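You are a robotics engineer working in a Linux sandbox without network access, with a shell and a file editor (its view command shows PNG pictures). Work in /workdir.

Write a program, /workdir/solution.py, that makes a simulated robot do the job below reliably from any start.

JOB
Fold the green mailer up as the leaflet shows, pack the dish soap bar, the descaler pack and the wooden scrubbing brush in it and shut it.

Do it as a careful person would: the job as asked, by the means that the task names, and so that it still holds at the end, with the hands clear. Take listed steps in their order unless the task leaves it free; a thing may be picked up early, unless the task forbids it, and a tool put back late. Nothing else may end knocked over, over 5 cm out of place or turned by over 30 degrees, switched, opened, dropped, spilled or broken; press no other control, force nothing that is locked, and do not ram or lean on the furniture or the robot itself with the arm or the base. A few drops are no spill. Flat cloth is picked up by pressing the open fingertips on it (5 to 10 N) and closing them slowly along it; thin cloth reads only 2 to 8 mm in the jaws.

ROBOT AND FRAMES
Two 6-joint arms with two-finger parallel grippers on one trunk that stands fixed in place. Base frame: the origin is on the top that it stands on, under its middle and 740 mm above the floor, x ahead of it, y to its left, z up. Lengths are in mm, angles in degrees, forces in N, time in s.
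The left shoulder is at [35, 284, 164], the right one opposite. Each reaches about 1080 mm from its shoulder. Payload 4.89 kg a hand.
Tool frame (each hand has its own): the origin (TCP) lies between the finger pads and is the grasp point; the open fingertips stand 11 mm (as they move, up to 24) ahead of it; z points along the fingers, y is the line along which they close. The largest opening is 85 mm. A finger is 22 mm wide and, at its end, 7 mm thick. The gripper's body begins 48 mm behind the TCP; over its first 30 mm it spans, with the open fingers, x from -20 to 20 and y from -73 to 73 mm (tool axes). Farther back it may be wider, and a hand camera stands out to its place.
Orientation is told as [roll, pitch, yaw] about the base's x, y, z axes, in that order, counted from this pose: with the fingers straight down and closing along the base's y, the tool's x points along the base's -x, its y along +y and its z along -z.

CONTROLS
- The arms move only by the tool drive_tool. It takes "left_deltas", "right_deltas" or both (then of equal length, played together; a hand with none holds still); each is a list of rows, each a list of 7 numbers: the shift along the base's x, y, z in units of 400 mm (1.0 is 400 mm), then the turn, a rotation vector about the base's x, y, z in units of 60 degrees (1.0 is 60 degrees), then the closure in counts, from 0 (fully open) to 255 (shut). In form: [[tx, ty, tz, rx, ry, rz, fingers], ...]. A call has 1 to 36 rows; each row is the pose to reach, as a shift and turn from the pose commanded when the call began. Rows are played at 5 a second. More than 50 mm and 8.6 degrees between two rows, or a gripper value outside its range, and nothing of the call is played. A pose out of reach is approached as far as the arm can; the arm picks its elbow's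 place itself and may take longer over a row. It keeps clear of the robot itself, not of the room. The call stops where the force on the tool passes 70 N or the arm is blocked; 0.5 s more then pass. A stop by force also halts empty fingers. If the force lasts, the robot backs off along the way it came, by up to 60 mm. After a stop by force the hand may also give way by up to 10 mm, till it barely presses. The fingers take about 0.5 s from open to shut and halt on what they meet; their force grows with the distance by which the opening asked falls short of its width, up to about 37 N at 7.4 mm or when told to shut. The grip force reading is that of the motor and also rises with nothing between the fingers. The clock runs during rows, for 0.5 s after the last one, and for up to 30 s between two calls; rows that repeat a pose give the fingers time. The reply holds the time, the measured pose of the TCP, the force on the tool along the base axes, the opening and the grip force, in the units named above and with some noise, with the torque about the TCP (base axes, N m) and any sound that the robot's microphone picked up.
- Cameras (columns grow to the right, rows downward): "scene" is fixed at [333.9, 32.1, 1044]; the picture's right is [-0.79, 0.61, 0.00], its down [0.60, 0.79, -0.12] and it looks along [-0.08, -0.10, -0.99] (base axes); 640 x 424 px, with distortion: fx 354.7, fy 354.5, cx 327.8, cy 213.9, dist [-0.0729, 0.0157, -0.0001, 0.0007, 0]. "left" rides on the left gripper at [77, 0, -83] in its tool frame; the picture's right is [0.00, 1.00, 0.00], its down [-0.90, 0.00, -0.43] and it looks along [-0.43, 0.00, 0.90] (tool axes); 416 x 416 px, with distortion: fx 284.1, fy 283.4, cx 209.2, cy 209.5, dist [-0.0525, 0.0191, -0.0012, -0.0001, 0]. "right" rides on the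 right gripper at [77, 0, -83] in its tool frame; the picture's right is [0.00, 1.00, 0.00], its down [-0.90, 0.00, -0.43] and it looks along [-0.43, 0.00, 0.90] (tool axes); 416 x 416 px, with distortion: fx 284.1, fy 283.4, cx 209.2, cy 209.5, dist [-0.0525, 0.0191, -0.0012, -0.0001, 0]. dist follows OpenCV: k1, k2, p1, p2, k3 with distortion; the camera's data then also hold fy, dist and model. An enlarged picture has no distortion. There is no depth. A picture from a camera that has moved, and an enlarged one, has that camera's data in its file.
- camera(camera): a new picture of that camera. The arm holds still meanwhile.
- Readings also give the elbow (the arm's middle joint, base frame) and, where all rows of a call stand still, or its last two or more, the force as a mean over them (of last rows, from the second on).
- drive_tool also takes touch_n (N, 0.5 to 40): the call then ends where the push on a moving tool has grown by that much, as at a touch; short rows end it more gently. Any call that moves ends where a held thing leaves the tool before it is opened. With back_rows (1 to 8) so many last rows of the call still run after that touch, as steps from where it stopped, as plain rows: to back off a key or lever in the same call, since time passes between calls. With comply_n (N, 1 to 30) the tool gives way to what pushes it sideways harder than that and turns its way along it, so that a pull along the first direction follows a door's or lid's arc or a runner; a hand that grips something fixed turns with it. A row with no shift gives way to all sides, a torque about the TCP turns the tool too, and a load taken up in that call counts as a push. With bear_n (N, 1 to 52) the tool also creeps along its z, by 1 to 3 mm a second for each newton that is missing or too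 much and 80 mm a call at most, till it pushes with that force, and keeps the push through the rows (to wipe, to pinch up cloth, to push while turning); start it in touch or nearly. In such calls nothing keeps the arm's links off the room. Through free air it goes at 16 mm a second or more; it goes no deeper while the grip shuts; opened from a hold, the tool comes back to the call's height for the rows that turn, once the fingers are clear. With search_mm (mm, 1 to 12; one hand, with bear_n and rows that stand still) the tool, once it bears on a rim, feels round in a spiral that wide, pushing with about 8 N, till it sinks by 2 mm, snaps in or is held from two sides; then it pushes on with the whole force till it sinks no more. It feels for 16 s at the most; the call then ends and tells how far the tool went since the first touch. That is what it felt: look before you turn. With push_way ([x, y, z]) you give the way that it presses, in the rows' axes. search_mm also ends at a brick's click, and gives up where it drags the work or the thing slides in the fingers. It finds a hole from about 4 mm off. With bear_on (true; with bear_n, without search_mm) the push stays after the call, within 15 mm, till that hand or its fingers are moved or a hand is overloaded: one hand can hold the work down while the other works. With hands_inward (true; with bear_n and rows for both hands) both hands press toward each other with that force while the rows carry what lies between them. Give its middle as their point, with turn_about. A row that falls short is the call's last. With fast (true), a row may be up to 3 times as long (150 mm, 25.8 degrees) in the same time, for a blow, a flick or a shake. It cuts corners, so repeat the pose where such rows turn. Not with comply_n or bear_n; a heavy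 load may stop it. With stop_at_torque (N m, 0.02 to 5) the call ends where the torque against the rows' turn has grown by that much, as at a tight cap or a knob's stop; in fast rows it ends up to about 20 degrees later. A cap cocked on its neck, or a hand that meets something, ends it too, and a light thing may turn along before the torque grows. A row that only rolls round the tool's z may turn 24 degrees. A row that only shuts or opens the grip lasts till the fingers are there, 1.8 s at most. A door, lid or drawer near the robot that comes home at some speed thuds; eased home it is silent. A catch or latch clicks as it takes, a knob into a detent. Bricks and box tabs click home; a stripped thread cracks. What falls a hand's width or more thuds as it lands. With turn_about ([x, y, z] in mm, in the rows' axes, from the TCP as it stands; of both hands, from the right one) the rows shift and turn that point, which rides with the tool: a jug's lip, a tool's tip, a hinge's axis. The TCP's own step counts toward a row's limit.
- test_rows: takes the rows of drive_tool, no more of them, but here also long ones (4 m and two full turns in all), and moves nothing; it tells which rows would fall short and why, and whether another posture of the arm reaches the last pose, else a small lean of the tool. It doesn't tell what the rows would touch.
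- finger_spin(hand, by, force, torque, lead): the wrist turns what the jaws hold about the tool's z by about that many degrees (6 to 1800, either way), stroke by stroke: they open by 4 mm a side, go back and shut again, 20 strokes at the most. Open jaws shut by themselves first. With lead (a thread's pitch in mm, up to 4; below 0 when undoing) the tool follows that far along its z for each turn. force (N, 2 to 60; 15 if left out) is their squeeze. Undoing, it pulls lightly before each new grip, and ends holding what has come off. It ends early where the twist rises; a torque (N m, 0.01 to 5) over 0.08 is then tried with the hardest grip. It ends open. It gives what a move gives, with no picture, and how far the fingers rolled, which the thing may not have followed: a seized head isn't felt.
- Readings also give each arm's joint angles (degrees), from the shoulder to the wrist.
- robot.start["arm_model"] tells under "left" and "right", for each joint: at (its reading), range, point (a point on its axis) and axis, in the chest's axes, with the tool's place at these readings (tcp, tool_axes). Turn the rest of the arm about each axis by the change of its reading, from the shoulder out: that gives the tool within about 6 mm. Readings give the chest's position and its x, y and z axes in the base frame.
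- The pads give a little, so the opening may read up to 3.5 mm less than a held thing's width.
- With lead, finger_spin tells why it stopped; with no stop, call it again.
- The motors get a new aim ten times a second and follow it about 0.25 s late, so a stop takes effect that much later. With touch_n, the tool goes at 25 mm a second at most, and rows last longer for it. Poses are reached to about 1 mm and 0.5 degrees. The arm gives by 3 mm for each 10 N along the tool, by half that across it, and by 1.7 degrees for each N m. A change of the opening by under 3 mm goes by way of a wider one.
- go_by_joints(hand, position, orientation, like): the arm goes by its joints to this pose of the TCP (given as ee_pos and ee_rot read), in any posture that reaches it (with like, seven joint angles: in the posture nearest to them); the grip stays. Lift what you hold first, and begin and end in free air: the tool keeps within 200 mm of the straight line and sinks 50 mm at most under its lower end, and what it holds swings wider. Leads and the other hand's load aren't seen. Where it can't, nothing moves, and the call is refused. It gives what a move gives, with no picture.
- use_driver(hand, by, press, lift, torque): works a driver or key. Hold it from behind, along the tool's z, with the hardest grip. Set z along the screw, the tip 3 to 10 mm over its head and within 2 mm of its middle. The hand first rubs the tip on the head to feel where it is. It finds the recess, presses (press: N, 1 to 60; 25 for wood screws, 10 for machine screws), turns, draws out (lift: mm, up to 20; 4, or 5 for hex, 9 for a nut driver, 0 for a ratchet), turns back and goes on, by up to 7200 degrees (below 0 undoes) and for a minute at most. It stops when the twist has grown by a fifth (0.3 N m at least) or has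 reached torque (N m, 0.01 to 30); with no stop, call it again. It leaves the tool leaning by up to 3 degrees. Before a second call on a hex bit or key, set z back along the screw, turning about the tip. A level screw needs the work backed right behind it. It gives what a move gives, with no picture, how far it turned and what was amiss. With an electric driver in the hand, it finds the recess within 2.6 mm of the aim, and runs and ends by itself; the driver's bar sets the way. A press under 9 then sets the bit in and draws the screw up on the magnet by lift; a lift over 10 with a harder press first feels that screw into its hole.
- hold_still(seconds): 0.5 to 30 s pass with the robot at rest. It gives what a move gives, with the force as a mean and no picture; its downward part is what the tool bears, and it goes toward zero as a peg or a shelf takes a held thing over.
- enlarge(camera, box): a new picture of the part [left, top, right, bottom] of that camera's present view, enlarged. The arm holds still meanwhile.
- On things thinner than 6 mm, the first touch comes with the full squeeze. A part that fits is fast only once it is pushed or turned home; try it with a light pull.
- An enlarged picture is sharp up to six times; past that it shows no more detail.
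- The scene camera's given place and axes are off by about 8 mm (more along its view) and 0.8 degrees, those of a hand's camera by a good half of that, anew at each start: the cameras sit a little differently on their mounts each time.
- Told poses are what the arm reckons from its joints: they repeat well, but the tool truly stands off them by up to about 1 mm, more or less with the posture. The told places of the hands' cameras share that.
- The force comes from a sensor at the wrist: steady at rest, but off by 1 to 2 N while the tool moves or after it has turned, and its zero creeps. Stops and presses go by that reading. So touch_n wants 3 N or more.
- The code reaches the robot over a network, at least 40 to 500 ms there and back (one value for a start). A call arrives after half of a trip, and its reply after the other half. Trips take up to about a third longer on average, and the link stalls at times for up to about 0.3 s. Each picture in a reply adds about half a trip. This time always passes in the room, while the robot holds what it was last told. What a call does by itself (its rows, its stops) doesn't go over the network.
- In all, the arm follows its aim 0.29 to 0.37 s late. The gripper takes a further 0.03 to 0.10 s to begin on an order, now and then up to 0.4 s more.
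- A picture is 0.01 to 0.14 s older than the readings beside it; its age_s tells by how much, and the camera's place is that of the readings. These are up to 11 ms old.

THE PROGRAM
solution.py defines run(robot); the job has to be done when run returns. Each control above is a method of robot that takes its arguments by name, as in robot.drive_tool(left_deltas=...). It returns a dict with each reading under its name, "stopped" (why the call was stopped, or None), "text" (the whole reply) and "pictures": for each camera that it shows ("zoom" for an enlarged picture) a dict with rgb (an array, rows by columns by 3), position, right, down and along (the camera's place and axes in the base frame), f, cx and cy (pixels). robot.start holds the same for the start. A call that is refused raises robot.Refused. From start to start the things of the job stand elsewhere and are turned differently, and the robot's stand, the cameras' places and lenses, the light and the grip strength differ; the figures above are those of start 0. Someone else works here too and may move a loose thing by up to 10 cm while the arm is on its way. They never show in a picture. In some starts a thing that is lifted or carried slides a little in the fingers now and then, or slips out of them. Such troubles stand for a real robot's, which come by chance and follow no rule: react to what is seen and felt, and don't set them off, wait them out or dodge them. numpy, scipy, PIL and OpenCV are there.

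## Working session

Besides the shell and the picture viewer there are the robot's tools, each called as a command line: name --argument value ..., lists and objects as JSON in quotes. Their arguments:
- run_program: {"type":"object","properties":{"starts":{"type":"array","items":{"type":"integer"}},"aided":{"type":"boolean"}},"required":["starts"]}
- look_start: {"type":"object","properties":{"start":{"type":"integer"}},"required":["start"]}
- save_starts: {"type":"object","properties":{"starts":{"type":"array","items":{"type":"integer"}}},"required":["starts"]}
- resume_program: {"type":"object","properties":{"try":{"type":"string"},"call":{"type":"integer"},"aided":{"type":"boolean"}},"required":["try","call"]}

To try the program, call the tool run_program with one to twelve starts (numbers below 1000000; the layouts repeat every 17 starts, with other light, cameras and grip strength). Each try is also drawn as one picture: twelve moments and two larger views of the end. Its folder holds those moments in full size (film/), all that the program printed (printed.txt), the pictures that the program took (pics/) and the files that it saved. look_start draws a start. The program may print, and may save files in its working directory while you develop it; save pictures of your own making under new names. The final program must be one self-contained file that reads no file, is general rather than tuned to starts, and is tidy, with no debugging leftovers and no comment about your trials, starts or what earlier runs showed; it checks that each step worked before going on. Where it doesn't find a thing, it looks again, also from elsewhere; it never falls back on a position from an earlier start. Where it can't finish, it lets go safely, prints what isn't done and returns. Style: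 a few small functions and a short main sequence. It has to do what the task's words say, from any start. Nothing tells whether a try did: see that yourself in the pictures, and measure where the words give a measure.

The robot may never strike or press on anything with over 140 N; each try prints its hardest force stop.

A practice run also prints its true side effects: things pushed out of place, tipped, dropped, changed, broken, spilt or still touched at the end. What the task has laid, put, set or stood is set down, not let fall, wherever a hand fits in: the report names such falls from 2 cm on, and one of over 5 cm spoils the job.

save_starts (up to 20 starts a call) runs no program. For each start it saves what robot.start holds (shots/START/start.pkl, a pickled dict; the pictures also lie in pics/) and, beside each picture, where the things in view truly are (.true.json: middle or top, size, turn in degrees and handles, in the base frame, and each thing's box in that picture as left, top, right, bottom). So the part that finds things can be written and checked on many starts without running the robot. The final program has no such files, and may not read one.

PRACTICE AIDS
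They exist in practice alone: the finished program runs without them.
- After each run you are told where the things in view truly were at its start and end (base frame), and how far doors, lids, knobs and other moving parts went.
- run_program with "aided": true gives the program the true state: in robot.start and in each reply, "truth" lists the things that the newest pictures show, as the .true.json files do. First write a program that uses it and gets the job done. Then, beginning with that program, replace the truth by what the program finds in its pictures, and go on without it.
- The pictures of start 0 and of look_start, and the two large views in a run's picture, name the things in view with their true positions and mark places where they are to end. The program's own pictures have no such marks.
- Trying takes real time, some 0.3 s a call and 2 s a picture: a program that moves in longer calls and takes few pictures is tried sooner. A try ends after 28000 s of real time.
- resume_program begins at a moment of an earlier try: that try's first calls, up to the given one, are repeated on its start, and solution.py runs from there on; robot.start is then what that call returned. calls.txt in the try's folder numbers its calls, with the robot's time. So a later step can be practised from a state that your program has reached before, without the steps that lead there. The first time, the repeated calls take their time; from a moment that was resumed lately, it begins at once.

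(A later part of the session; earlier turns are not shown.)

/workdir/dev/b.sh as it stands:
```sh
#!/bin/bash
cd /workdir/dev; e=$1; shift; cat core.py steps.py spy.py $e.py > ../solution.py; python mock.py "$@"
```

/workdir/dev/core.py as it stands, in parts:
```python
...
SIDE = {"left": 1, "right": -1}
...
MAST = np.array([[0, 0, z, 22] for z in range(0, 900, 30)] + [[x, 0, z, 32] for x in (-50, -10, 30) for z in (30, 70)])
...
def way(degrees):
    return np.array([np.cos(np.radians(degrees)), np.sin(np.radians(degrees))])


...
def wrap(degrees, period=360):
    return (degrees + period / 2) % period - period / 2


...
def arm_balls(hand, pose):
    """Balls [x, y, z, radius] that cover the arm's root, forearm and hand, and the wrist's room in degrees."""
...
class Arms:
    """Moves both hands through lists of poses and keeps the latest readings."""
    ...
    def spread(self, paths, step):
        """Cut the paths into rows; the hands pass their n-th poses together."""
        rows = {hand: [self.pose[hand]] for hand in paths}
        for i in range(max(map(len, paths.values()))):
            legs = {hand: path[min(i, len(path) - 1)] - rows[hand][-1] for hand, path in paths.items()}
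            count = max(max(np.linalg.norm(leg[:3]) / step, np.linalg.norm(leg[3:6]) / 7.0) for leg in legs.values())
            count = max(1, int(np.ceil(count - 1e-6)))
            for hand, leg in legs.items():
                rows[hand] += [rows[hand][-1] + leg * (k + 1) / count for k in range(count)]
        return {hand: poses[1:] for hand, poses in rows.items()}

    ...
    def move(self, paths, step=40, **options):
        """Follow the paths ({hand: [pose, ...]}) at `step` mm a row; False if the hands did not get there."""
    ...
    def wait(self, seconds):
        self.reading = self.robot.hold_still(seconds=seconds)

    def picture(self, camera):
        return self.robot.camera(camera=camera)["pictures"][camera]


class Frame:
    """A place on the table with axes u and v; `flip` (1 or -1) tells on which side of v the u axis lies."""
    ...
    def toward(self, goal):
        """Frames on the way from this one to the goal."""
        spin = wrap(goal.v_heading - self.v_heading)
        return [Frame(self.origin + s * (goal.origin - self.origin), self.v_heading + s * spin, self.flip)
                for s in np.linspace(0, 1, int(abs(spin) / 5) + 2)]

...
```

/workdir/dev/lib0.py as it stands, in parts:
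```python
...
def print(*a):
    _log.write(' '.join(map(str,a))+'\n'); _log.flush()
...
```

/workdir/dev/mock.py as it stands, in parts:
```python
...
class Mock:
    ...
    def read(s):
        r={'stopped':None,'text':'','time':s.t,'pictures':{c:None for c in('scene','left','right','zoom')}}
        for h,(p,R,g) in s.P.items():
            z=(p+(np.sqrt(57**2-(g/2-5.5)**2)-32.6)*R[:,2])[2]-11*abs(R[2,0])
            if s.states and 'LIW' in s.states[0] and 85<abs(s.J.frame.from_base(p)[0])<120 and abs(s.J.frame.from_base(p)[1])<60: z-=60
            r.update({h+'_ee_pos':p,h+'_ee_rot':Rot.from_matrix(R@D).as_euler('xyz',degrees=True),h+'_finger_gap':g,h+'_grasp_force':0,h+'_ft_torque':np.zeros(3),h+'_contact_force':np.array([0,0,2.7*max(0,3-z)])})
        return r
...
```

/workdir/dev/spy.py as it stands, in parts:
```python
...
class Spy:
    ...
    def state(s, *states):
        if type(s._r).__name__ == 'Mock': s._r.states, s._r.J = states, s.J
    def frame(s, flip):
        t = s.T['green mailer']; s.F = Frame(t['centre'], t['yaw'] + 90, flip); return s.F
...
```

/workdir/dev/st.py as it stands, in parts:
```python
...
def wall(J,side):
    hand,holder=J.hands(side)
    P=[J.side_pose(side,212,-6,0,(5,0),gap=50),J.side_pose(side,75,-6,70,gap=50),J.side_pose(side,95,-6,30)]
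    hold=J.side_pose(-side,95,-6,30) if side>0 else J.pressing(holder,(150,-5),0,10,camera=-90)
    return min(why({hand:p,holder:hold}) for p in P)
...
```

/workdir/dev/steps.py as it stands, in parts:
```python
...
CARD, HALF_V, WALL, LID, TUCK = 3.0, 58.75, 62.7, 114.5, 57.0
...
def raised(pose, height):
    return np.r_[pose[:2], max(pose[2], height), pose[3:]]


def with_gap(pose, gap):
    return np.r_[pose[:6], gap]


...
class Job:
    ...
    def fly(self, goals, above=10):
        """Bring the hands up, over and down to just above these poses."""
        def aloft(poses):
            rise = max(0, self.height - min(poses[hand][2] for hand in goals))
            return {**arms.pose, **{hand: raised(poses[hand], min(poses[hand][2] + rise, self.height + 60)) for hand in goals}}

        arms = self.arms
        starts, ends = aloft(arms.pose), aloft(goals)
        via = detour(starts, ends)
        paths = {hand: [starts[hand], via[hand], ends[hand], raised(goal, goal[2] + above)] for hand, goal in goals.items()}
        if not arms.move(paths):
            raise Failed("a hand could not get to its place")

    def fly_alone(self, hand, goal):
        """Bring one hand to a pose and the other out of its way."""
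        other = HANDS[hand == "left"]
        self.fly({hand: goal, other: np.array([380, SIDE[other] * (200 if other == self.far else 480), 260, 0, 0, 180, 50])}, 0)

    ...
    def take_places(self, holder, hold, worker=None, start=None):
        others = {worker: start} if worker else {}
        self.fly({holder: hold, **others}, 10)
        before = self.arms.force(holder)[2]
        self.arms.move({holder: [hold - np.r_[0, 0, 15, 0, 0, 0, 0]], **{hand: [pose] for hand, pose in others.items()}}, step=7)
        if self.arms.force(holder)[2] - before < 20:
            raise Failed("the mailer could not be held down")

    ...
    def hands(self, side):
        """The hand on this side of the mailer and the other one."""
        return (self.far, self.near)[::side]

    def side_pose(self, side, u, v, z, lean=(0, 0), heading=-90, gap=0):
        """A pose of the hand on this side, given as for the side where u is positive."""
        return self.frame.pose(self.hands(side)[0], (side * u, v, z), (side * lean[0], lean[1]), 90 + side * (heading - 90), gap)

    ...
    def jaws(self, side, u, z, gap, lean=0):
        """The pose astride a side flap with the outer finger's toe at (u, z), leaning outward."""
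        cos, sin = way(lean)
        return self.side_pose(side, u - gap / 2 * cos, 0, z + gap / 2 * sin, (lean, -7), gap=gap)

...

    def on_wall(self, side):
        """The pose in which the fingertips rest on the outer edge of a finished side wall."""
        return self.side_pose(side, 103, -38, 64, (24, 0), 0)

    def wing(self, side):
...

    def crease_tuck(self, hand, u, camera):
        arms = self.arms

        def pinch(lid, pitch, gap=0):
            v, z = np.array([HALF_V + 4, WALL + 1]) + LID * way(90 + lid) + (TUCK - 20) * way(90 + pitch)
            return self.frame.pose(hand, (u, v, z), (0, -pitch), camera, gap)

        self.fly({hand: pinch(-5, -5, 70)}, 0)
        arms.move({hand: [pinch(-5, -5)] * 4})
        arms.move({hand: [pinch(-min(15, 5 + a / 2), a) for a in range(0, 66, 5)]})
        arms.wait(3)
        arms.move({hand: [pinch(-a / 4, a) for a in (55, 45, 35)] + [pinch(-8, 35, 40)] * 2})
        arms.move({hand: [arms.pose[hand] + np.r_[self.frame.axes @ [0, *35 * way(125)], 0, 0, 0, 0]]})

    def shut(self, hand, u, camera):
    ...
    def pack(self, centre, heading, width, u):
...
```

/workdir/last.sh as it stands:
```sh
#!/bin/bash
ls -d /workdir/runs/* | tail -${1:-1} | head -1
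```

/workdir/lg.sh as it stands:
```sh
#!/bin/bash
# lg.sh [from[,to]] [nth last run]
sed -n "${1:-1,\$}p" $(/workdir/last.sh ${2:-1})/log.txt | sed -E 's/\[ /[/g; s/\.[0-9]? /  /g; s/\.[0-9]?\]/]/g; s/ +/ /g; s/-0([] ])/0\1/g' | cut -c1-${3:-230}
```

View /workdir/runs/023_start16/film.png

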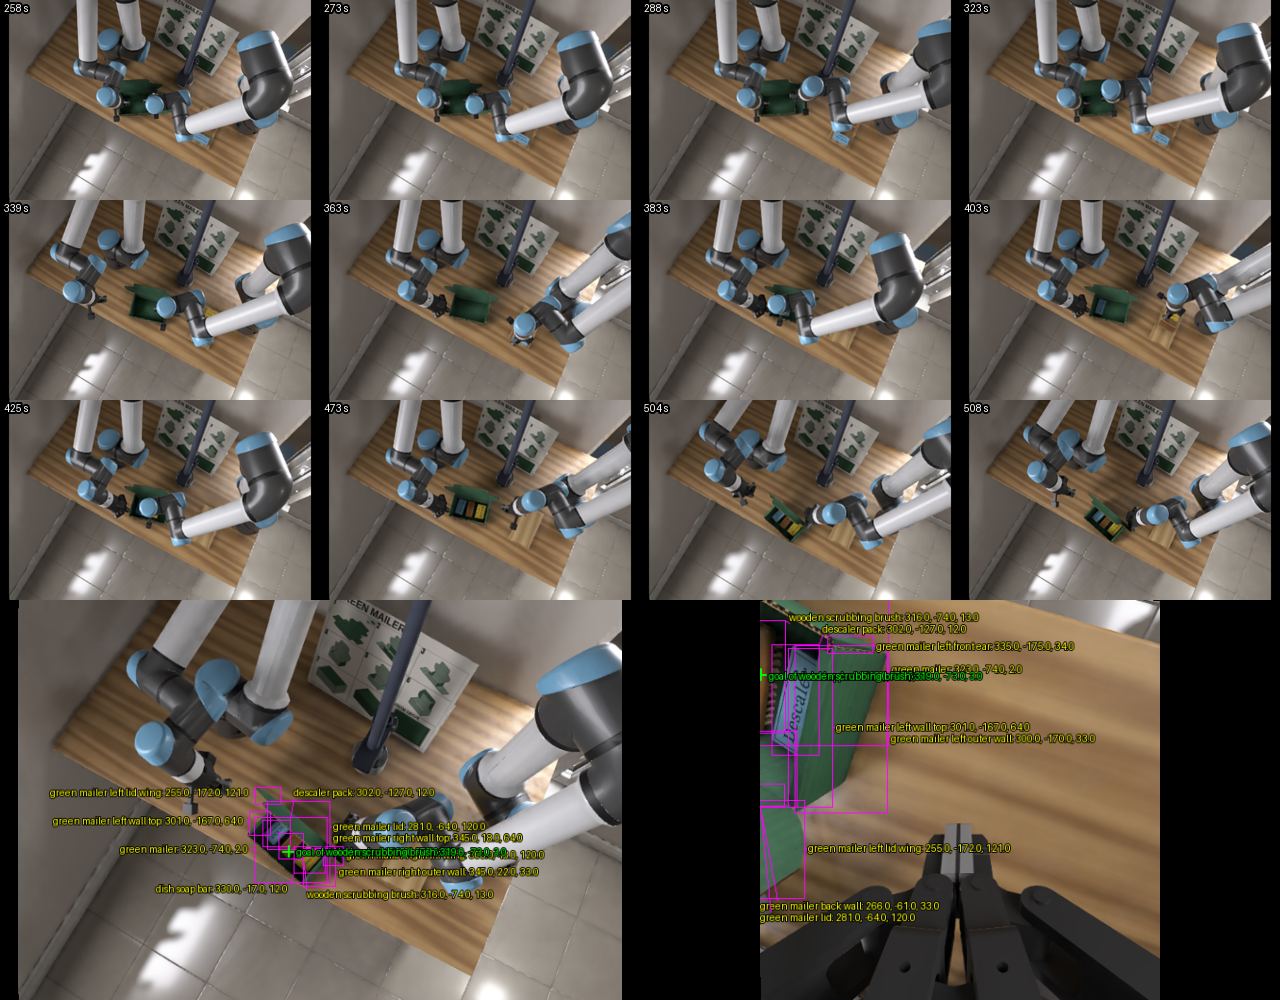

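```bash
cd /workdir; grep -n camera runs/023_start16/calls.txt | tail -3 | cut -c1-100; cd dev; cat > e15.py <<'E'
def run(robot):
    robot=Spy(robot); A=robot.arms=Arms(robot); h='right'
    if type(robot._r).__name__=='Mock': J=Job(A,Frame((255,-85),195,1))
    else: J=Job(A,robot.frame(1))
    robot.J=J; J.height=100
    S=dict(FW=86,BW=86,L=4,TF=3,RBE=90,RFE=90,LFE=90,LBE=90,LOW=90,ROW=90,LWT=90,RWT=90,LIW=90,RIW=90); robot.state(S)
    J.take_places(h,J.on_wall(-1))
    J.wing(1); robot.state({**S,'RLW':98})
E
./b.sh e15 16
```

```text
57:57 201.1 s camera
121:121 339.5 s camera
158:158 470.1 s camera
16 t=32 {}
   take_places:297<run:543 r:pad/LWT0 r:pad/LIW1 r:pad/LOW0 r:pad/LFE0
   wing:432<run:544 l:knuckle/RLW0 l:pad/RLW0 l:heel/RLW0 l:link/RLW0 l:link/TF3 l:pad/L1 l:sbox/TF1 l:knuckle/L3
   wing:434<run:544 l:sbox/TF3
```

resume_program --try "023_start16" --call 158 --aided true

```text
start 16: the program ran to its end; ended at 500 s after 12 calls; force stops 0; side effects: parcel lid is still touched; parcel flap is still touched; parcel left dust is still touched; picture: runs/024_start16/film.png
truly, at the start (base frame, mm): green mailer middle [273.0, -128.0, 2.0], turned 81.0 degrees; dish soap bar middle [120.0, 227.0, 18.0], turned -86.0 degrees; green mailer inside top [269.0, -127.0, 3.0], turned 81.0 degrees; descaler pack middle [264.0, 228.0, 18.0], turned -91.0 degrees; wooden scrubbing brush middle [192.0, 227.0, 19.0], turned -92.0 degrees; green mailer right front ear middle [380.0, -22.0, 2.0], turned to -0.0 degrees (shut 90.0, open 0.0); green mailer front wall middle [362.0, -142.0, 2.0], turned to 0.0 degrees (shut 90.0, open 0.0); green mailer right outer wall middle [293.0, 1.0, 2.0], turned to -0.0 degrees (shut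 90.0, open 0.0); green mailer right wall top middle [299.0, 35.0, 2.0], turned to 0.0 degrees (shut 90.0, open 0.0); green mailer right inner wall middle [304.0, 69.0, 2.0], turned to 0.0 degrees (shut 90.0, open 0.0); green mailer left front ear middle [342.0, -262.0, 2.0], turned to -0.0 degrees (shut 90.0, open 0.0)
truly, at the end (base frame, mm): green mailer middle [307.0, -58.0, 2.0], turned 92.0 degrees; dish soap bar middle [302.0, 2.0, 12.0], turned 0.0 degrees; descaler pack middle [305.0, -118.0, 12.0], turned 3.0 degrees; wooden scrubbing brush middle [302.0, -59.0, 13.0], turned 2.0 degrees; green mailer left wall top middle [311.0, -152.0, 64.0], turned to 93.0 degrees (shut 90.0, open 0.0); green mailer lid middle [278.0, -59.0, 114.0], turned to 28.9 degrees (shut 90.0, open 0.0); green mailer left outer wall middle [311.0, -156.0, 33.0], turned to 90.3 degrees (shut 90.0, open 0.0); green mailer left inner wall middle [310.0, -149.0, 33.0], turned to 86.4 degrees (shut 90.0, open 0.0); green mailer left front ear middle [346.0, -151.0, 34.0], turned to 89.8 degrees (shut 90.0, open 0.0); green mailer left lid wing middle [282.0, -169.0, 115.0], turned to -1.4 degrees (shut 90.0, open 0.0); green mailer right lid wing middle [275.0, 51.0, 115.0], turned to 1.2 degrees (shut 90.0, open 0.0); green mailer tuck flap middle [324.0, -57.0, 186.0], turned to 8.5 degrees (shut 90.0, open 0.0); green mailer right wall top middle [303.0, 37.0, 64.0], turned to 92.5 degrees (shut 90.0, open 0.0); green mailer back wall middle [249.0, -60.0, 33.0], turned to 91.2 degrees (shut 90.0, open 0.0); green mailer right inner wall middle [304.0, 34.0, 33.0], turned to 86.8 degrees (shut 90.0, open 0.0); green mailer right outer wall middle [303.0, 41.0, 33.0], turned to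 89.6 degrees (shut 90.0, open 0.0)
truly, parts that move: green mailer right front ear turns from 90 (shut) to 0 (open) degrees: -0 at the start, -0 to 89.5 on the way, 89.5 at the end; green mailer front wall turns from 90 (shut) to 0 (open) degrees: 0 at the start, 0 to 85.7 on the way, 85.6 at the end; green mailer right outer wall turns from 90 (shut) to 0 (open) degrees: -0 at the start, -0 to 89.6 on the way, 89.6 at the end; green mailer right wall top turns from 90 (shut) to 0 (open) degrees: 0 at the start, 0 to 93.9 on the way, 92.5 at the end; green mailer right inner wall turns from 90 (shut) to 0 (open) degrees: 0 at the start, 0 to 86.8 on the way, 86.8 at the end; green mailer left front ear turns from 90 (shut) to 0 (open) degrees: -0 at the start, -0 to 90.5 on the way, 89.8 at the end; green mailer left inner wall turns from 90 (shut) to 0 (open) degrees: 86 at the start, 86 to 86.4 on the way, 86.4 at the end; green mailer left outer wall turns from 90 (shut) to 0 (open) degrees: 89.8 at the start, 89.5 to 90.4 on the way, 90.3 at the end
```

```bash
cd /workdir; ./lg.sh
```

```text
#1 t473 fly<take_places L F[0 0 0] R e[0 0 0] g0 F[-3 -5 0] |
#2 t475 take_places L F[0 0 0] R e[-1 -1 12] g0 F[-5 2 37] |
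#3 t477 fly<wing L e[0 0 0] g0 F[0 0 0] R F[-5 1 37] |
#4 t479 wing L e[0 0 0] g0 F[1 0 0] R F[-4 0 36] | TF3
#5 t480 wing L e[1 0 0] g0 F[2 2 0] R F[-5 0 36] | pack[-58,3,12],15,0 bar[62,-1,12],12,0 mailer[256,-84,2],104,0 L9 RLW14 brush[1,3,13],14,0
#6 t482 wing L e[0 0 0] g0 F[3 1 0] R F[-4 -2 33] | pack[-52,-2,12],8,0 bar[66,-20,12],5,0 mailer[266,-76,2],98,0 L11 RLW6 brush[6,-9,13],7,0
#7 t484 wing L e[0 0 0] g0 F[2 1 0] R F[-7 -3 30] | pack[-48,-6,12],3,0 bar[68,-35,12],0,0 mailer[274,-71,2],93,0 BW91 L16 RLW1 brush[10,-18,13],2,0
#8 t485 wing L e[1 0 1 ] g0 F[1 0 2] R F[-8 -3 28] | pack[-51,-4,12],6,0 bar[67,-25,12],3,0 mailer[270,-73,2],96,0 L24 TF12 brush[8,-13,13],5,0
#9 t486 wing L e[0 0 0 ] g0 F[0 0 1] R F[-9 -2 29] | L21 TF20
#10 t488 wing L e[0 0 1] g0 F[2 -1 3] R F[-9 -3 28] | L15
#11 t497 wing L F[2 -1 3] R F[-7 -3 28] |
#12 t499 wing L e[0 0 0 ] g0 F[0 0 1] R F[-4 -5 0] | pack[-44,-41,12],3,0 bar[73,-69,12],0,0 mailer[307,-58,2],92,0 L29 TF8 brush[14,-53,13],2,0
```

```bash
cd /workdir/dev; python - <<'E'
s=open('steps.py').read()
i=s.index('    def on_wall('); j=s.index('    def crease_tuck(')
s=s[:i]+'''    def hold_front(self, side, start):
        """Hold the box by its front wall with the hand on this side; the other hand goes to `start`."""
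        holder, worker = self.hands(side)
        hold = self.side_pose(side, 35, -HALF_V - 3, 46, (30, -3), 0)
        self.fly({holder: with_gap(hold, 40), worker: start}, 0)
        self.arms.move({holder: [hold] * 4 + [hold - np.r_[0, 0, 9, 0, 0, 0, 0]]}, step=5)

    def wing(self, side):
        arms, (hand, holder) = self.arms, self.hands(side)
        path = [self.side_pose(side, u, v, 106, lean * way(toward)) for u, v, lean, toward in (
            (136, 88, 14, 60), (136, 66, 16, 60), (133, 52, 18, 50), (124, 37, 22, 30), (108, 26, 28, 10), (90, 20, 30, -10), (72, 20, 30, -30), (56, 28, 27, -55), (47, 42, 25, -80), (47, 54, 24, -90))]
        self.hold_front(-side, self.side_pose(side, 190, 10, 106, (12, 0)))
        arms.move({hand: [self.side_pose(side, 185, 80, 106, (12, 0)), path[0]]})
        for pose in path[1:]:
            arms.move({hand: [pose]}, step=10)
        arms.wait(8)
        arms.move({hand: [self.side_pose(side, u, v, 106, (0, -25)) for u, v in ((50, 30), (60, -10))]}, step=10)
        arms.move({hand: [self.side_pose(side, 150, -30, 106, (0, -10))]})

'''+s[j:]
open('steps.py','w').write(s)
E
sed -i '/J.take_places/d' e15.py; ./b.sh e15 16
```

```text
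16 t=33 {}
   hold_front:426<wing:432<run:547 r:pad/FW0 r:knuckle/FW1 r:heel/FW2
   wing:435<run:547 l:pad/RLW0 l:knuckle/RLW0 l:heel/RLW0 l:link/RLW0 l:pad/L0 l:sbox/TF0
```

```bash
cd /workdir/dev; sed -i 's/-HALF_V - 3, 46, (30, -3)/-HALF_V - 3, 53, (30, -3)/; s/(47, 42, 25, -80), (47, 54, 24, -90)/(47, 42, 28, -80), (47, 54, 30, -90)/' steps.py; ./b.sh e15 16
```

```text
16 t=33 {}
   hold_front:426<wing:432<run:547 r:pad/FW0
   wing:435<run:547 l:pad/RLW0 l:knuckle/RLW0 l:heel/RLW0 l:link/RLW0 l:pad/L1
```

resume_program --try "023_start16" --call 158 --aided true

```text
start 16: the program ran to its end; ended at 503 s after 15 calls; force stops 0; side effects: parcel front is still touched; picture: runs/025_start16/film.png
truly, at the start (base frame, mm): green mailer middle [273.0, -128.0, 2.0], turned 81.0 degrees; dish soap bar middle [120.0, 227.0, 18.0], turned -86.0 degrees; green mailer inside top [269.0, -127.0, 3.0], turned 81.0 degrees; descaler pack middle [264.0, 228.0, 18.0], turned -91.0 degrees; wooden scrubbing brush middle [192.0, 227.0, 19.0], turned -92.0 degrees; green mailer right front ear middle [380.0, -22.0, 2.0], turned to -0.0 degrees (shut 90.0, open 0.0); green mailer front wall middle [362.0, -142.0, 2.0], turned to 0.0 degrees (shut 90.0, open 0.0); green mailer right outer wall middle [293.0, 1.0, 2.0], turned to -0.0 degrees (shut 90.0, open 0.0); green mailer right wall top middle [299.0, 35.0, 2.0], turned to 0.0 degrees (shut 90.0, open 0.0); green mailer right inner wall middle [304.0, 69.0, 2.0], turned to 0.0 degrees (shut 90.0, open 0.0); green mailer left front ear middle [342.0, -262.0, 2.0], turned to -0.0 degrees (shut 90.0, open 0.0)
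truly, at the end (base frame, mm): green mailer middle [253.0, -88.0, 2.0], turned 106.0 degrees; dish soap bar middle [234.0, -31.0, 12.0], turned 13.0 degrees; green mailer inside top [250.0, -89.0, 3.0], turned 106.0 degrees; descaler pack middle [265.0, -146.0, 12.0], turned 16.0 degrees; wooden scrubbing brush middle [249.0, -90.0, 13.0], turned 16.0 degrees; green mailer front wall middle [313.0, -71.0, 33.0], turned to 85.1 degrees (shut 90.0, open 0.0); green mailer left front ear middle [314.0, -169.0, 34.0], turned to 89.5 degrees (shut 90.0, open 0.0); green mailer left wall top middle [280.0, -179.0, 64.0], turned to 92.9 degrees (shut 90.0, open 0.0); green mailer left inner wall middle [279.0, -176.0, 33.0], turned to 86.4 degrees (shut 90.0, open 0.0); green mailer left outer wall middle [281.0, -183.0, 33.0], turned to 89.5 degrees (shut 90.0, open 0.0); green mailer right wall top middle [227.0, 4.0, 64.0], turned to 92.6 degrees (shut 90.0, open 0.0); green mailer right lid wing middle [190.0, -21.0, 123.0], turned to 102.8 degrees (shut 90.0, open 0.0); green mailer right front ear middle [261.0, 13.0, 34.0], turned to 89.5 degrees (shut 90.0, open 0.0); green mailer right outer wall middle [226.0, 7.0, 33.0], turned to 89.5 degrees (shut 90.0, open 0.0); green mailer right inner wall middle [228.0, 0.0, 33.0], turned to 86.8 degrees (shut 90.0, open 0.0); green mailer right back ear middle [194.0, -6.0, 34.0], turned to 89.5 degrees (shut 90.0, open 0.0)
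truly, parts that move: green mailer right front ear turns from 90 (shut) to 0 (open) degrees: -0 at the start, -0 to 89.5 on the way, 89.5 at the end; green mailer front wall turns from 90 (shut) to 0 (open) degrees: 0 at the start, 0 to 86.1 on the way, 85.1 at the end; green mailer right outer wall turns from 90 (shut) to 0 (open) degrees: -0 at the start, -0 to 89.5 on the way, 89.5 at the end; green mailer right wall top turns from 90 (shut) to 0 (open) degrees: 0 at the start, 0 to 92.7 on the way, 92.6 at the end; green mailer right inner wall turns from 90 (shut) to 0 (open) degrees: 0 at the start, 0 to 86.8 on the way, 86.8 at the end; green mailer left front ear turns from 90 (shut) to 0 (open) degrees: -0 at the start, -0 to 89.5 on the way, 89.5 at the end; green mailer left wall top turns from 90 (shut) to 0 (open) degrees: 93 at the start, 92.9 to 93 on the way, 92.9 at the end; green mailer left outer wall turns from 90 (shut) to 0 (open) degrees: 89.5 at the start, 89.5 to 89.5 on the way, 89.5 at the end
```

```bash
cd /workdir; ./lg.sh
```

```text
#1 t473 fly<hold_front L e[1 0 0] g0 F[0 0 0] R e[0 0 0] g40 F[-3 -5 0] | BW86 L4
#2 t476 hold_front<wing L F[0 0 0] R e[0 -1 7] g3 F[-2 -2 25 ] | bar[59,5,13],13,1 brush[-2,7,14],16,1
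#3 t477 wing L e[0 0 0] g0 F[1 0 0] R F[-1 -2 24] | mailer[253,-88,3],106,1
#4 t479 wing L e[0 0 0] g0 F[0 3 0] R F[-2 -4 24] | L7 RLW9
#5 t480 wing L e[0 0 0 ] g0 F[2 3 -1] R F[-1 -6 22] | pack[-61,5,14],16,3 bar[59,5,15],13,3 mailer[253,-87,4],106,3 L9 RLW21 brush[-2,6,15],16,3
#6 t482 wing L e[0 0 0] g0 F[2 2 -1] R F[-2 -6 22] | RLW42
#7 t483 wing L e[0 0 0] g0 F[2 2 -1] R F[-2 -5 22] | RLW68
#8 t484 wing L e[1 0 0] g0 F[2 1 0] R F[-3 -4 23] | RLW93
#9 t486 wing L e[0 0 0] g0 F[1 0 0] R F[-3 -2 23] | pack[-61,5,13],16,1 bar[59,5,13],13,1 mailer[253,-88,3],106,1 L5 RLW119 brush[-3,6,14],16,1
#10 t487 wing L e[0 0 0] g0 F[2 -1 0] R F[-3 -2 23] | L2 RLW141
#11 t489 wing L e[0 0 0] g0 F[0 -2 0] R F[-3 -2 23] | RLW162 TF3
#12 t490 wing L e[0 0 0] g0 F[1 -3 1 ] R F[-3 -2 23] | L-1 RLW172
#13 t499 wing L F[0 -2 0] R F[-3 -3 23] |
#14 t502 wing L e[0 0 0] g0 F[0 0 1] R F[-3 -3 23] | L2 RLW103
#15 t503 wing L e[0 0 0] g0 F[0 0 0] R F[-4 -4 22] |
```

```bash
cd /workdir/dev; python - <<'E'
s=open('steps.py').read()
s=s.replace('''        arms.wait(8)
        arms.move({hand: [self.side_pose(side, u, v, 106, (0, -25))''','''        arms.wait(3)
        arms.move({hand: [self.side_pose(side, u, v, 106, (0, -25))''')
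s=s.replace('''        arms.move({hand: [self.side_pose(side, 150, -30, 106, (0, -10))]})
''','''        arms.move({hand: [self.side_pose(side, 150, -30, 106, (0, -10))], holder: [with_gap(raised(arms.pose[holder], 55), 40)]}, step=25)

    def on_wall(self, side):
        """The pose in which the fingertips rest on the outer edge of a finished side wall."""
        return self.side_pose(side, 103, -5, 65, (24, 0), 0)
''')
open('steps.py','w').write(s)
E
cat > e15.py <<'E'
def run(robot):
    robot=Spy(robot); A=robot.arms=Arms(robot); h='right'
    if type(robot._r).__name__=='Mock': J=Job(A,Frame((255,-85),195,1)); J.wing(1)
    else: J=Job(A,robot.frame(1)); A.aim[h]=(A.aim[h][0]-7*Z,A.aim[h][1])
    robot.J=J; J.height=100
    S=dict(FW=86,BW=86,L=4,TF=3,RBE=90,RFE=90,LFE=90,LBE=90,LOW=90,ROW=90,LWT=90,RWT=90,LIW=90,RIW=90,RLW=100); robot.state(S)
    A.move({h:[with_gap(raised(A.pose[h],55),40)]*3})
    J.wing(-1); robot.state({**S,'LLW':98})
    J.take_places('left',J.on_wall(1))
    J.height=250; J.crease_tuck(h,-25,180); robot.state(); J.shut(h,-25,180); A.wait(10)
E
./b.sh e15 16
```

```text
16 t=153 {'wing:433<run:552': (0, 'right self'), 'wing:435<run:552': (-98, 'right jump5'), 'wing:437<run:552': (15, 'right joint5 -170'), 'wing:438<run:552': (7, 'right joint5 178'), 'fly:279<crease_tuck:451<run:554': (7, 'right joint5 178')}
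   hold_front:426<wing:432<run:552 l:pad/FW0
   wing:435<run:552 r:pad/LLW0 r:knuckle/LLW0 r:heel/LLW0 r:link/LLW0 r:cam/TF1 r:pad/L1
   wing:438<run:552 l:pad/FW0
   fly:279<take_places:295<run:553 l:link/RLW3
   take_places:297<run:553 l:pad/RWT0 l:pad/RIW1 l:pad/ROW0 l:pad/RFE2
   crease_tuck:453<run:554 r:heel/TF0 r:pad/TF0
   crease_tuck:455<run:554 r:pad/TF0 r:heel/TF3
```

```bash
cd /workdir; ls runs | head -30 | tr '\n' ' '; ls runs/001*/pics | head -20 | tr '\n' ' '; ls runs/002*/pics | head -20 | tr '\n' ' '; ls dev/*.png
```

```text
002_start15 003_start16 004_start16 006_start16 006_start33 006_start50 006_start67 007_start16 007_start33 008_start10 008_start101 008_start16 008_start33 008_start50 008_start67 009_start4 010_start16 010_start2 010_start33 010_start50 010_start7 011_start16 011_start4 011_start7 012_start16 012_start4 013_start101 013_start16 013_start33 013_start50 000_left.json 000_left.png 000_right.json 000_right.png 000_scene.json 000_scene.png 001_zoom.json 001_zoom.png 002_zoom.json 002_zoom.png 003_zoom.json 003_zoom.png 004_zoom.json 004_zoom.png 005_zoom.json 005_zoom.png 006_zoom.json 006_zoom.png 007_zoom.json 007_zoom.png dev/a.png
dev/all0.png
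dev/all1.png
dev/b.png
dev/leaf.png
dev/leaf0.png
dev/tops.pngls: cannot access 'runs/001*/pics': No such file or directory
```

View /workdir/dev/leaf.png

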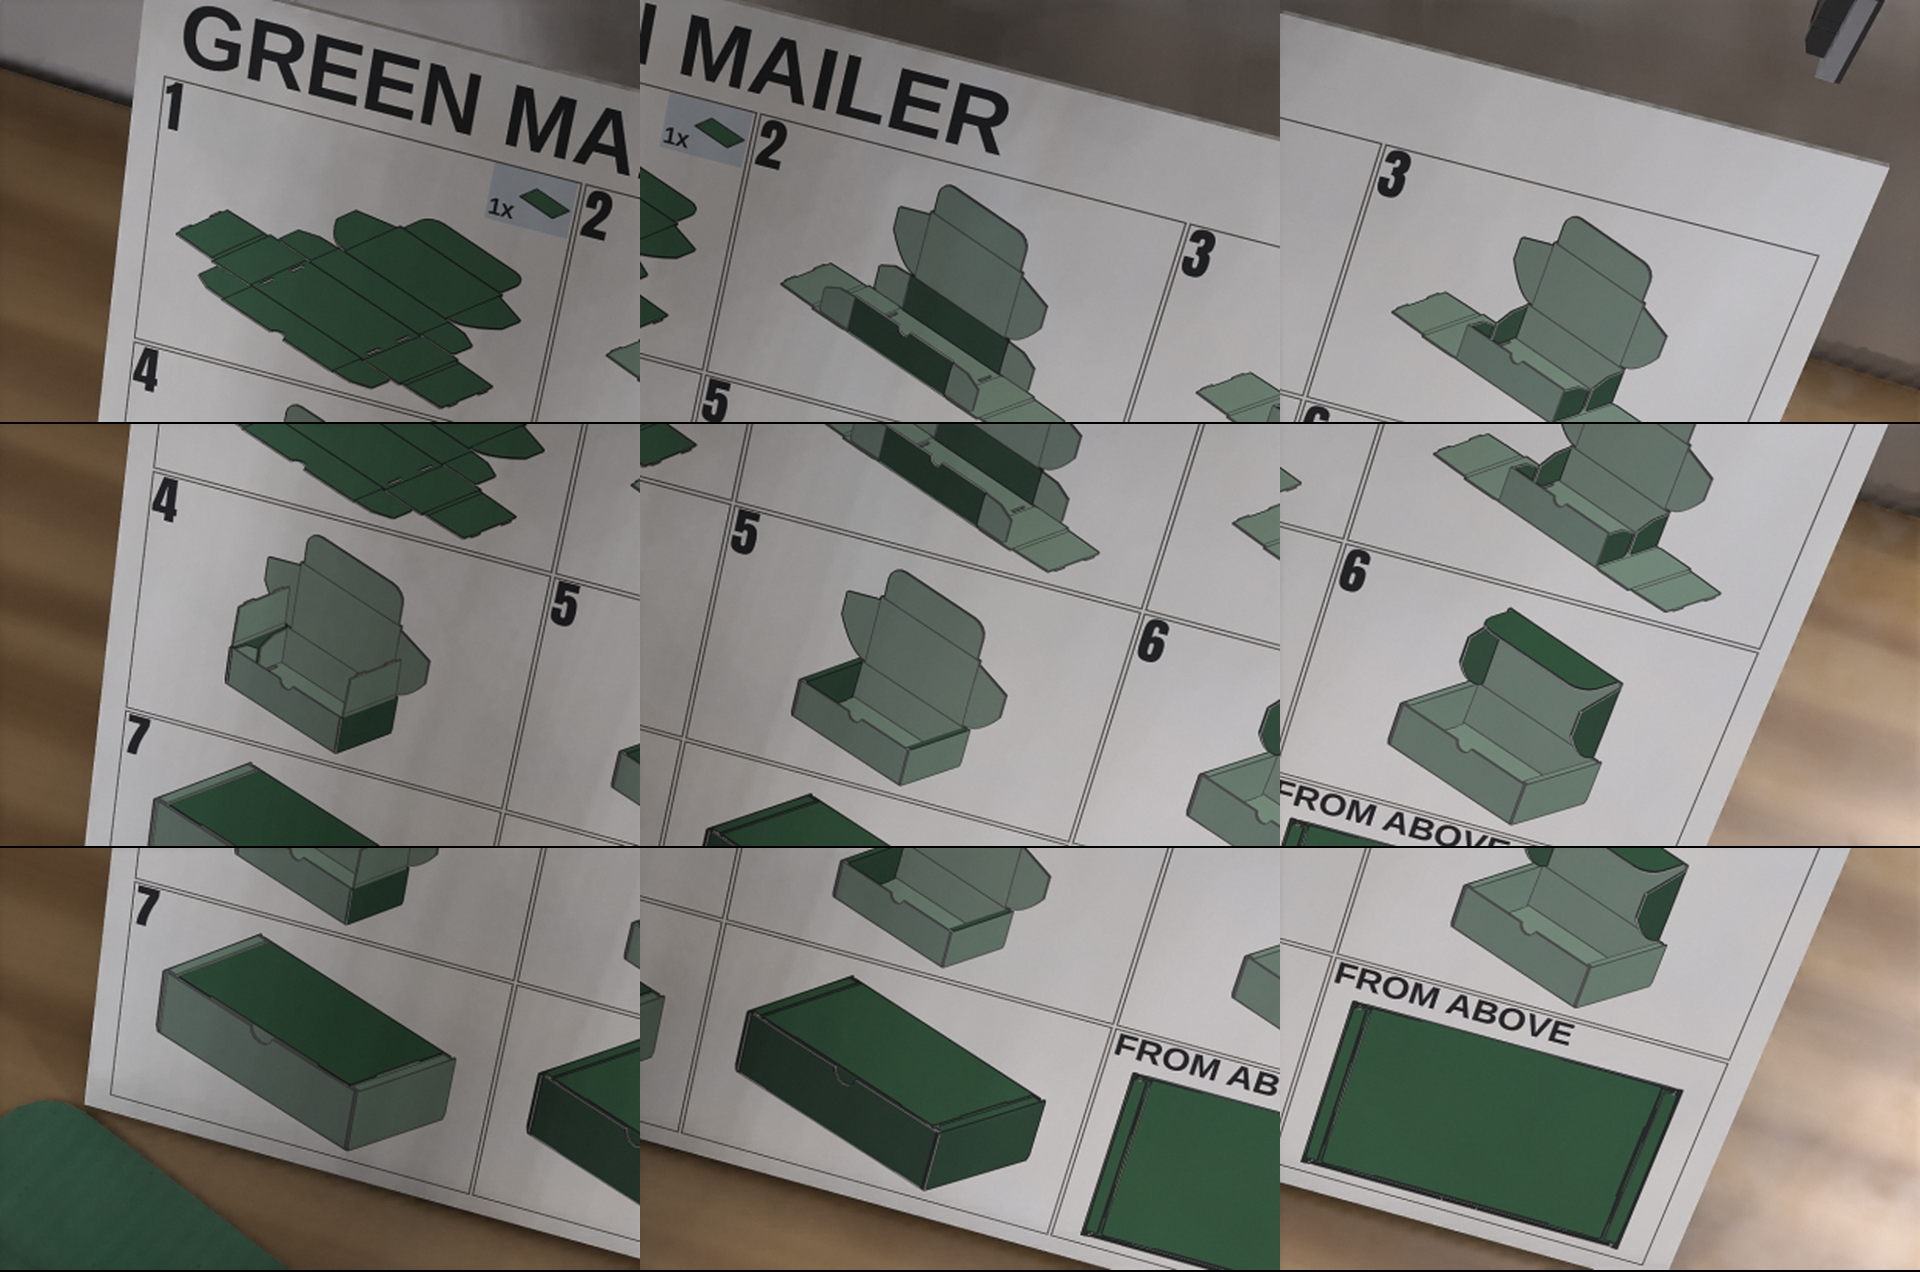

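```bash
cd /workdir/dev; cat > st3.py <<'E'
import sys; exec(open('core.py').read()+open('steps.py').read())
def why(poses):
    ap=lambda a,b:(cdist(a[:,:3],b[:,:3])-a[:,3:]-b[:,3]).min(); o=[]; A=[]
    for h,p in poses.items():
        r,f,e,room=arm_balls(h,p); o+=[(room,'w'),(ap(r,e)-10,'s'),(ap(np.vstack([f,e]),MAST),'m')]; A.append(np.vstack([r,f,e]))
    if len(A)==2: o.append((ap(*A),'a'))
    return min(o)
W=((185,70,12,0),(136, 88, 14, 60), (136, 66, 16, 60), (124, 37, 22, 30), (90, 20, 30, -10), (56, 28, 27, -55), (47, 54, 30, -90))
def wing(F,side):
    J=Job(None,F); hand,holder=J.hands(side)
    P=[J.side_pose(side,u,v,106,l*way(t)) for u,v,l,t in W]
    if np.ptp([p[5] for p in P])>150: return (-99,'X')
    hold=J.side_pose(-side,35,-62,53,(30,-3),0)
    return min(why({hand:p,holder:hold}) for p in P)
if __name__=='__main__':
  H=range(170,226,5); print('    ',*['%9d'%h for h in H])
  for x in (240,255,275):
    for y in (-50,-70,-90,-120,-160): print(x,'%4d'%y,' '.join('%3.0f%s/%3.0f%s'%(*wing(Frame((x,y),h,1),1),*wing(Frame((x,y),h,1),-1)) for h in H))
E
python st3.py
```

```text
           170       175       180       185       190       195       200       205       210       215       220       225
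240  -50  32w/-13s  54w/-17s  58a/-99X  58a/-99X  46m/-99X  26m/-99X   7m/-99X -11m/-99X -27m/-99X -40m/-99X -44m/-11w -51m/  0w
240  -70  34w/-43s  50w/-99X  58a/-99X  52m/-99X  32m/-99X  13m/-99X  -5m/-99X -21m/-99X -34m/-99X -41m/-99X -49m/ -5w -54m/  5w
240  -90  25w/-99X  42w/-99X  58a/-99X  39m/-99X  20m/-99X   3m/-99X -15m/-99X -28m/-99X -35m/-99X -45m/-10w -53m/  0w -56m/ 11w
240 -120  17w/-99X  33w/-99X  43m/-99X  24m/-99X   7m/-99X  -8m/-99X -21m/-99X -34m/-99X -44m/-16s -49m/ -1s -53m/ 10w -59m/ 20w
240 -160  12w/-99X  27w/-99X  27m/-99X  11m/-99X  -4m/-99X -18m/-99X -31m/-99X -42m/-81s -51m/-64s -58m/-40s -51m/-19s -49m/  2s
255  -50  28w/ -5s  50w/ -7s  58a/-99X  58a/-99X  57m/-99X  38m/-99X  19m/-99X   2m/-99X -14m/-99X -25m/-99X -30m/ -8w -37m/  3w
255  -70  40w/-32s  58a/-99X  58a/-99X  58a/-99X  44m/-99X  26m/-99X   8m/-99X  -8m/-99X -20m/-99X -27m/-13w -35m/ -2w -42m/  8w
255  -90  37w/-99X  53w/-99X  58a/-99X  52m/-99X  34m/-99X  15m/-99X  -1m/-99X -13m/-99X -23m/-99X -32m/ -7w -40m/  3w -46m/ 14w
255 -120  28w/-99X  44w/-99X  57m/-99X  38m/-99X  21m/-99X   6m/-99X  -8m/-99X -20m/-99X -31m/ -8w -39m/  2w -47m/ 13w -52m/ 23w
255 -160  22w/-99X  38w/-99X  40m/-99X  24m/-99X   8m/-99X  -6m/-99X -18m/-80s -30m/-62s -42m/-39s -47m/-18s -41m/  2s -37m/ 22s
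275  -50  22w/  7s  45w/  4w  58a/-99X  58a/-99X  58a/-99X  54m/-99X  36m/-99X  19m/-99X   4m/-99X  -5m/-15w -14m/ -4w -20m/  7w
275  -70  34w/-18s  56w/-99X  58a/-99X  58a/-99X  58a/-99X  43m/-99X  25m/-99X  11m/-99X   0m/-99X -11m/ -9w -19m/  1w -25m/ 12w
275  -90  45w/-99X  58a/-99X  58a/-99X  58a/-99X  51m/-99X  33m/-99X  18m/-99X   6m/-99X  -6m/-14w -16m/ -3w -23m/  7w -30m/ 18w
275 -120  44w/-99X  58a/-99X  58a/-99X  56m/-99X  39m/-99X  23m/-99X   9m/-99X  -4m/-99X -14m/ -5w -24m/  6w -34m/ 16w -36m/ 27w
275 -160  37w/-99X  53w/-99X  55m/-99X  39m/-99X  24m/-99X  11m/-99X  -3m/-46s -16m/-26s -27m/ -9s -31m/ 10s -26m/ 29s -24m/ 40w
```

```bash
cd /workdir/dev; python - <<'E'
s=open('core.py').read()
s=s.replace('''            count = max(max(np''','''            for leg in legs.values():
                leg[5] = wrap(leg[5])
            count = max(max(np''')
open('core.py','w').write(s)
s=open('steps.py').read()
s=s.replace("paths = {hand: [starts[hand], via[hand], ends[hand], raised(goal, goal[2] + above)] for hand, goal in goals.items()}",
"""paths = {hand: [*np.linspace(starts[hand], via[hand], 3), *np.linspace(via[hand], ends[hand], 3)[1:], raised(goal, goal[2] + above)]
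                 for hand, goal in goals.items()}""")
i=s.index('    def hold_front('); j=s.index('    def on_wall(')
s=s[:i]+'''    def on_front(self, side, z=53, gap=0):
        """The pose in which the hand on this side pinches the front wall."""
        return self.side_pose(side, 35, -HALF_V - 1, z, (30, 0), 0, gap)

    def carry_by_front(self, side, goal):
        path = []
        for self.frame in self.frame.toward(goal):
            path.append(self.on_front(side))
        self.arms.move({self.hands(side)[0]: path[:1] * 3 + path}, step=15)

    def wing(self, side, station):
        arms, (hand, holder) = self.arms, self.hands(side)
        self.fly({holder: self.on_front(-side, gap=40), hand: self.rest(hand)}, 0)
        self.carry_by_front(-side, station)
        arms.move({holder: [self.on_front(-side, 44)]}, step=5)
        path = [self.side_pose(side, u, v, 106, lean * way(toward)) for u, v, lean, toward in (
            (180, 10, 8, 0), (175, 80, 8, 40), (136, 88, 14, 60), (136, 66, 16, 60), (133, 52, 18, 50), (124, 37, 22, 30), (108, 26, 28, 10),
            (90, 20, 30, -10), (72, 20, 30, -30), (56, 28, 27, -55), (47, 42, 28, -80), (47, 54, 30, -90))]
        self.fly({hand: path[0]}, 0)
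        arms.move({hand: path[1:3]})
        arms.move({hand: path[3:]}, step=10)
        arms.wait(3)
        arms.move({hand: [self.side_pose(side, u, v, 106, (0, -25)) for u, v in ((50, 30), (60, -10))]}, step=10)

    def rest(self, hand):
        return np.array([380, SIDE[hand] * (200 if hand == self.far else 480), 260, 0, 0, 180, 50.0])

'''+s[j:]
s=s.replace("other: np.array([380, SIDE[other] * (200 if other == self.far else 480), 260, 0, 0, 180, 50])","other: self.rest(other)")
open('steps.py','w').write(s)
E
cat > e16.py <<'E'
def run(robot):
    robot=Spy(robot); A=robot.arms=Arms(robot)
    J=Job(A,robot.frame(1)); robot.J=J; J.height=250; h='right'
    if type(robot._r).__name__=='Mock': J.frame=Frame((255,-160),213,1); J.fly({h:J.jaws(-1,95,3,0),'left':J.side_pose(1,93,0,80,(0,-7))},0)
    else: A.aim[h]=(A.aim[h][0]-9*Z,A.aim[h][1]); A.pose[h][6]=0
    S=dict(FW=86,BW=86,L=4,TF=3,RBE=90,RFE=90,LFE=90,LBE=90,LOW=90,ROW=90,LWT=90,RWT=90,LIW=90,RIW=90); robot.state(S)
    A.move({h:[J.jaws(-1,110,8,30)]*3+[J.jaws(-1,110,90,30),J.jaws(-1,270,120,30)],'left':[J.side_pose(1,160,-30,85,(0,-7))]},step=20)
    for c,yaw,w,u in (((264,228),-91,42,-55),((120,227),-86,46,53),((192,227),-92,36,-2)): J.pack(c,yaw,w,u)
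    A.picture('left'); J.height=100
    J.wing(-1,Frame((255,-140),230,1)); S['LLW']=98
    A.move({h:[J.side_pose(-1,200,-30,106,(0,-10))]}); J.fly({h:J.rest(h)},0)
    J.carry_by_front(1,Frame((230,-85),178,1)); A.move({'left':[J.on_front(1,gap=40)]*2})
    J.wing(1,J.frame); S['RLW']=98; A.picture('scene')
    J.height=100; J.take_places(h,J.on_wall(-1))
    J.height=250; J.crease_tuck('left',25,0); robot.state(); A.picture('scene'); J.shut('left',25,0); A.wait(10)
E
./b.sh e16 16
```

```text
16 t=249 {'pack:493<run:563': (9, 'left self'), 'pack:495<run:563': (10, 'left self'), 'fly:282<take_places:298<run:569': (14, 'right self'), 'take_places:300<run:569': (-1, 'right self')}
   run:562 r:pad/LIW0 r:pad/LOW1 r:pad/floor1 r:heel/LIW0 r:heel/LOW1 r:knuckle/LIW1 r:knuckle/LOW2 r:knuckle/LWT1 r:wrist/TF0
   pack:503<run:563 l:pad/floor0
   pack:504<run:563 l:pad/floor3
   carry_by_front:432<wing:437<run:565 l:pad/FW0 l:heel/FW0
   wing:438<run:565 l:pad/FW0 l:heel/FW1
   wing:444<run:565 r:pad/LLW0 r:knuckle/LLW0 r:heel/LLW0 r:link/LLW0 r:pad/L1
   carry_by_front:432<run:567 l:body/TF0 l:body/L1 l:cam/RLW0 l:cam/L0 l:pad/FW0 l:heel/FW0
   fly:282<wing:436<run:568 r:link/LLW3
   carry_by_front:432<wing:437<run:568 r:pad/FW1 r:heel/FW3
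   wing:438<run:568 r:pad/FW1 r:heel/FW1
   wing:444<run:568 l:pad/RLW0 l:knuckle/RLW0 l:heel/RLW0 l:link/RLW0 l:pad/L1
   fly:282<take_places:298<run:569 r:pad/FW2
   take_places:300<run:569 r:pad/LWT0 r:pad/LOW0 r:pad/LIW2 r:pad/LFE2
   crease_tuck:464<run:570 l:heel/TF0 l:pad/TF0
   crease_tuck:466<run:570 l:pad/TF0 l:heel/TF3
```

```bash
cd /workdir/dev; sed -i 's/103, -5, 65, (24, 0), 0)/103, -5, 65, (22, -8), 0)/' steps.py; ./b.sh e16 16 | head -1
```

```text
16 t=249 {'pack:493<run:563': (9, 'left self'), 'pack:495<run:563': (10, 'left self')}
```

resume_program --try "022_start16" --call 118 --aided true

```text
start 16: the program crashed; ended at 528 s after 57 calls; force stops 0; side effects: parcel front is still touched; parcel lid is still touched; parcel left dust is still touched; picture: runs/026_start16/film.png
truly, at the start (base frame, mm): green mailer middle [273.0, -128.0, 2.0], turned 81.0 degrees; dish soap bar middle [120.0, 227.0, 18.0], turned -86.0 degrees; green mailer inside top [269.0, -127.0, 3.0], turned 81.0 degrees; descaler pack middle [264.0, 228.0, 18.0], turned -91.0 degrees; wooden scrubbing brush middle [192.0, 227.0, 19.0], turned -92.0 degrees; green mailer right front ear middle [380.0, -22.0, 2.0], turned to -0.0 degrees (shut 90.0, open 0.0); green mailer front wall middle [362.0, -142.0, 2.0], turned to 0.0 degrees (shut 90.0, open 0.0); green mailer right outer wall middle [293.0, 1.0, 2.0], turned to -0.0 degrees (shut 90.0, open 0.0); green mailer right wall top middle [299.0, 35.0, 2.0], turned to 0.0 degrees (shut 90.0, open 0.0); green mailer right inner wall middle [304.0, 69.0, 2.0], turned to 0.0 degrees (shut 90.0, open 0.0); green mailer left front ear middle [342.0, -262.0, 2.0], turned to -0.0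 degrees (shut 90.0, open 0.0)
truly, at the end (base frame, mm): green mailer middle [166.0, -131.0, 6.0], turned 88.0 degrees; dish soap bar middle [186.0, -69.0, 15.0], turned 1.0 degrees; green mailer inside top [162.0, -131.0, 8.0], turned 88.0 degrees; descaler pack middle [165.0, -181.0, 16.0], turned -13.0 degrees; wooden scrubbing brush middle [174.0, -115.0, 17.0], turned -9.0 degrees; green mailer left front ear middle [201.0, -227.0, 36.0], turned to 89.5 degrees (shut 90.0, open 0.0); green mailer left wall top middle [168.0, -226.0, 69.0], turned to 92.9 degrees (shut 90.0, open 0.0); green mailer front wall middle [230.0, -133.0, 32.0], turned to 84.8 degrees (shut 90.0, open 0.0); green mailer left inner wall middle [165.0, -222.0, 38.0], turned to 86.4 degrees (shut 90.0, open 0.0); green mailer left outer wall middle [165.0, -230.0, 38.0], turned to 89.5 degrees (shut 90.0, open 0.0); green mailer right wall top middle [174.0, -36.0, 69.0], turned to 92.7 degrees (shut 90.0, open 0.0); green mailer right front ear middle [207.0, -37.0, 36.0], turned to 89.5 degrees (shut 90.0, open 0.0); green mailer right lid wing middle [136.0, -47.0, 130.0], turned to 99.4 degrees (shut 90.0, open 0.0); green mailer left lid wing middle [130.0, -213.0, 130.0], turned to 99.5 degrees (shut 90.0, open 0.0); green mailer right outer wall middle [172.0, -33.0, 38.0], turned to 89.5 degrees (shut 90.0, open 0.0); green mailer right inner wall middle [172.0, -40.0, 38.0], turned to 86.6 degrees (shut 90.0, open 0.0)
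truly, parts that move: green mailer right front ear turns from 90 (shut) to 0 (open) degrees: -0 at the start, -0 to 89.5 on the way, 89.5 at the end; green mailer front wall turns from 90 (shut) to 0 (open) degrees: 0 at the start, 0 to 88.3 on the way, 84.8 at the end; green mailer right outer wall turns from 90 (shut) to 0 (open) degrees: -0 at the start, -0 to 89.6 on the way, 89.5 at the end; green mailer right wall top turns from 90 (shut) to 0 (open) degrees: 0 at the start, 0 to 93.9 on the way, 92.7 at the end; green mailer right inner wall turns from 90 (shut) to 0 (open) degrees: 0 at the start, 0 to 86.6 on the way, 86.6 at the end; green mailer left front ear turns from 90 (shut) to 0 (open) degrees: -0 at the start, -0 to 89.5 on the way, 89.5 at the end; green mailer left inner wall turns from 90 (shut) to 0 (open) degrees: 86 at the start, 86 to 86.4 on the way, 86.4 at the end; green mailer left outer wall turns from 90 (shut) to 0 (open) degrees: 89.8 at the start, 89.5 to 89.8 on the way, 89.5 at the end
Traceback (most recent call last):
  File "solution.py", line 569, in run
    J.height=100; J.take_places(h,J.on_wall(-1))
                  ~~~~~~~~~~~~~^^^^^^^^^^^^^^^^^
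  File "solution.py", line 302, in take_places
    raise Failed("the mailer could not be held down")
<run_path>.Failed: the mailer could not be held down
```

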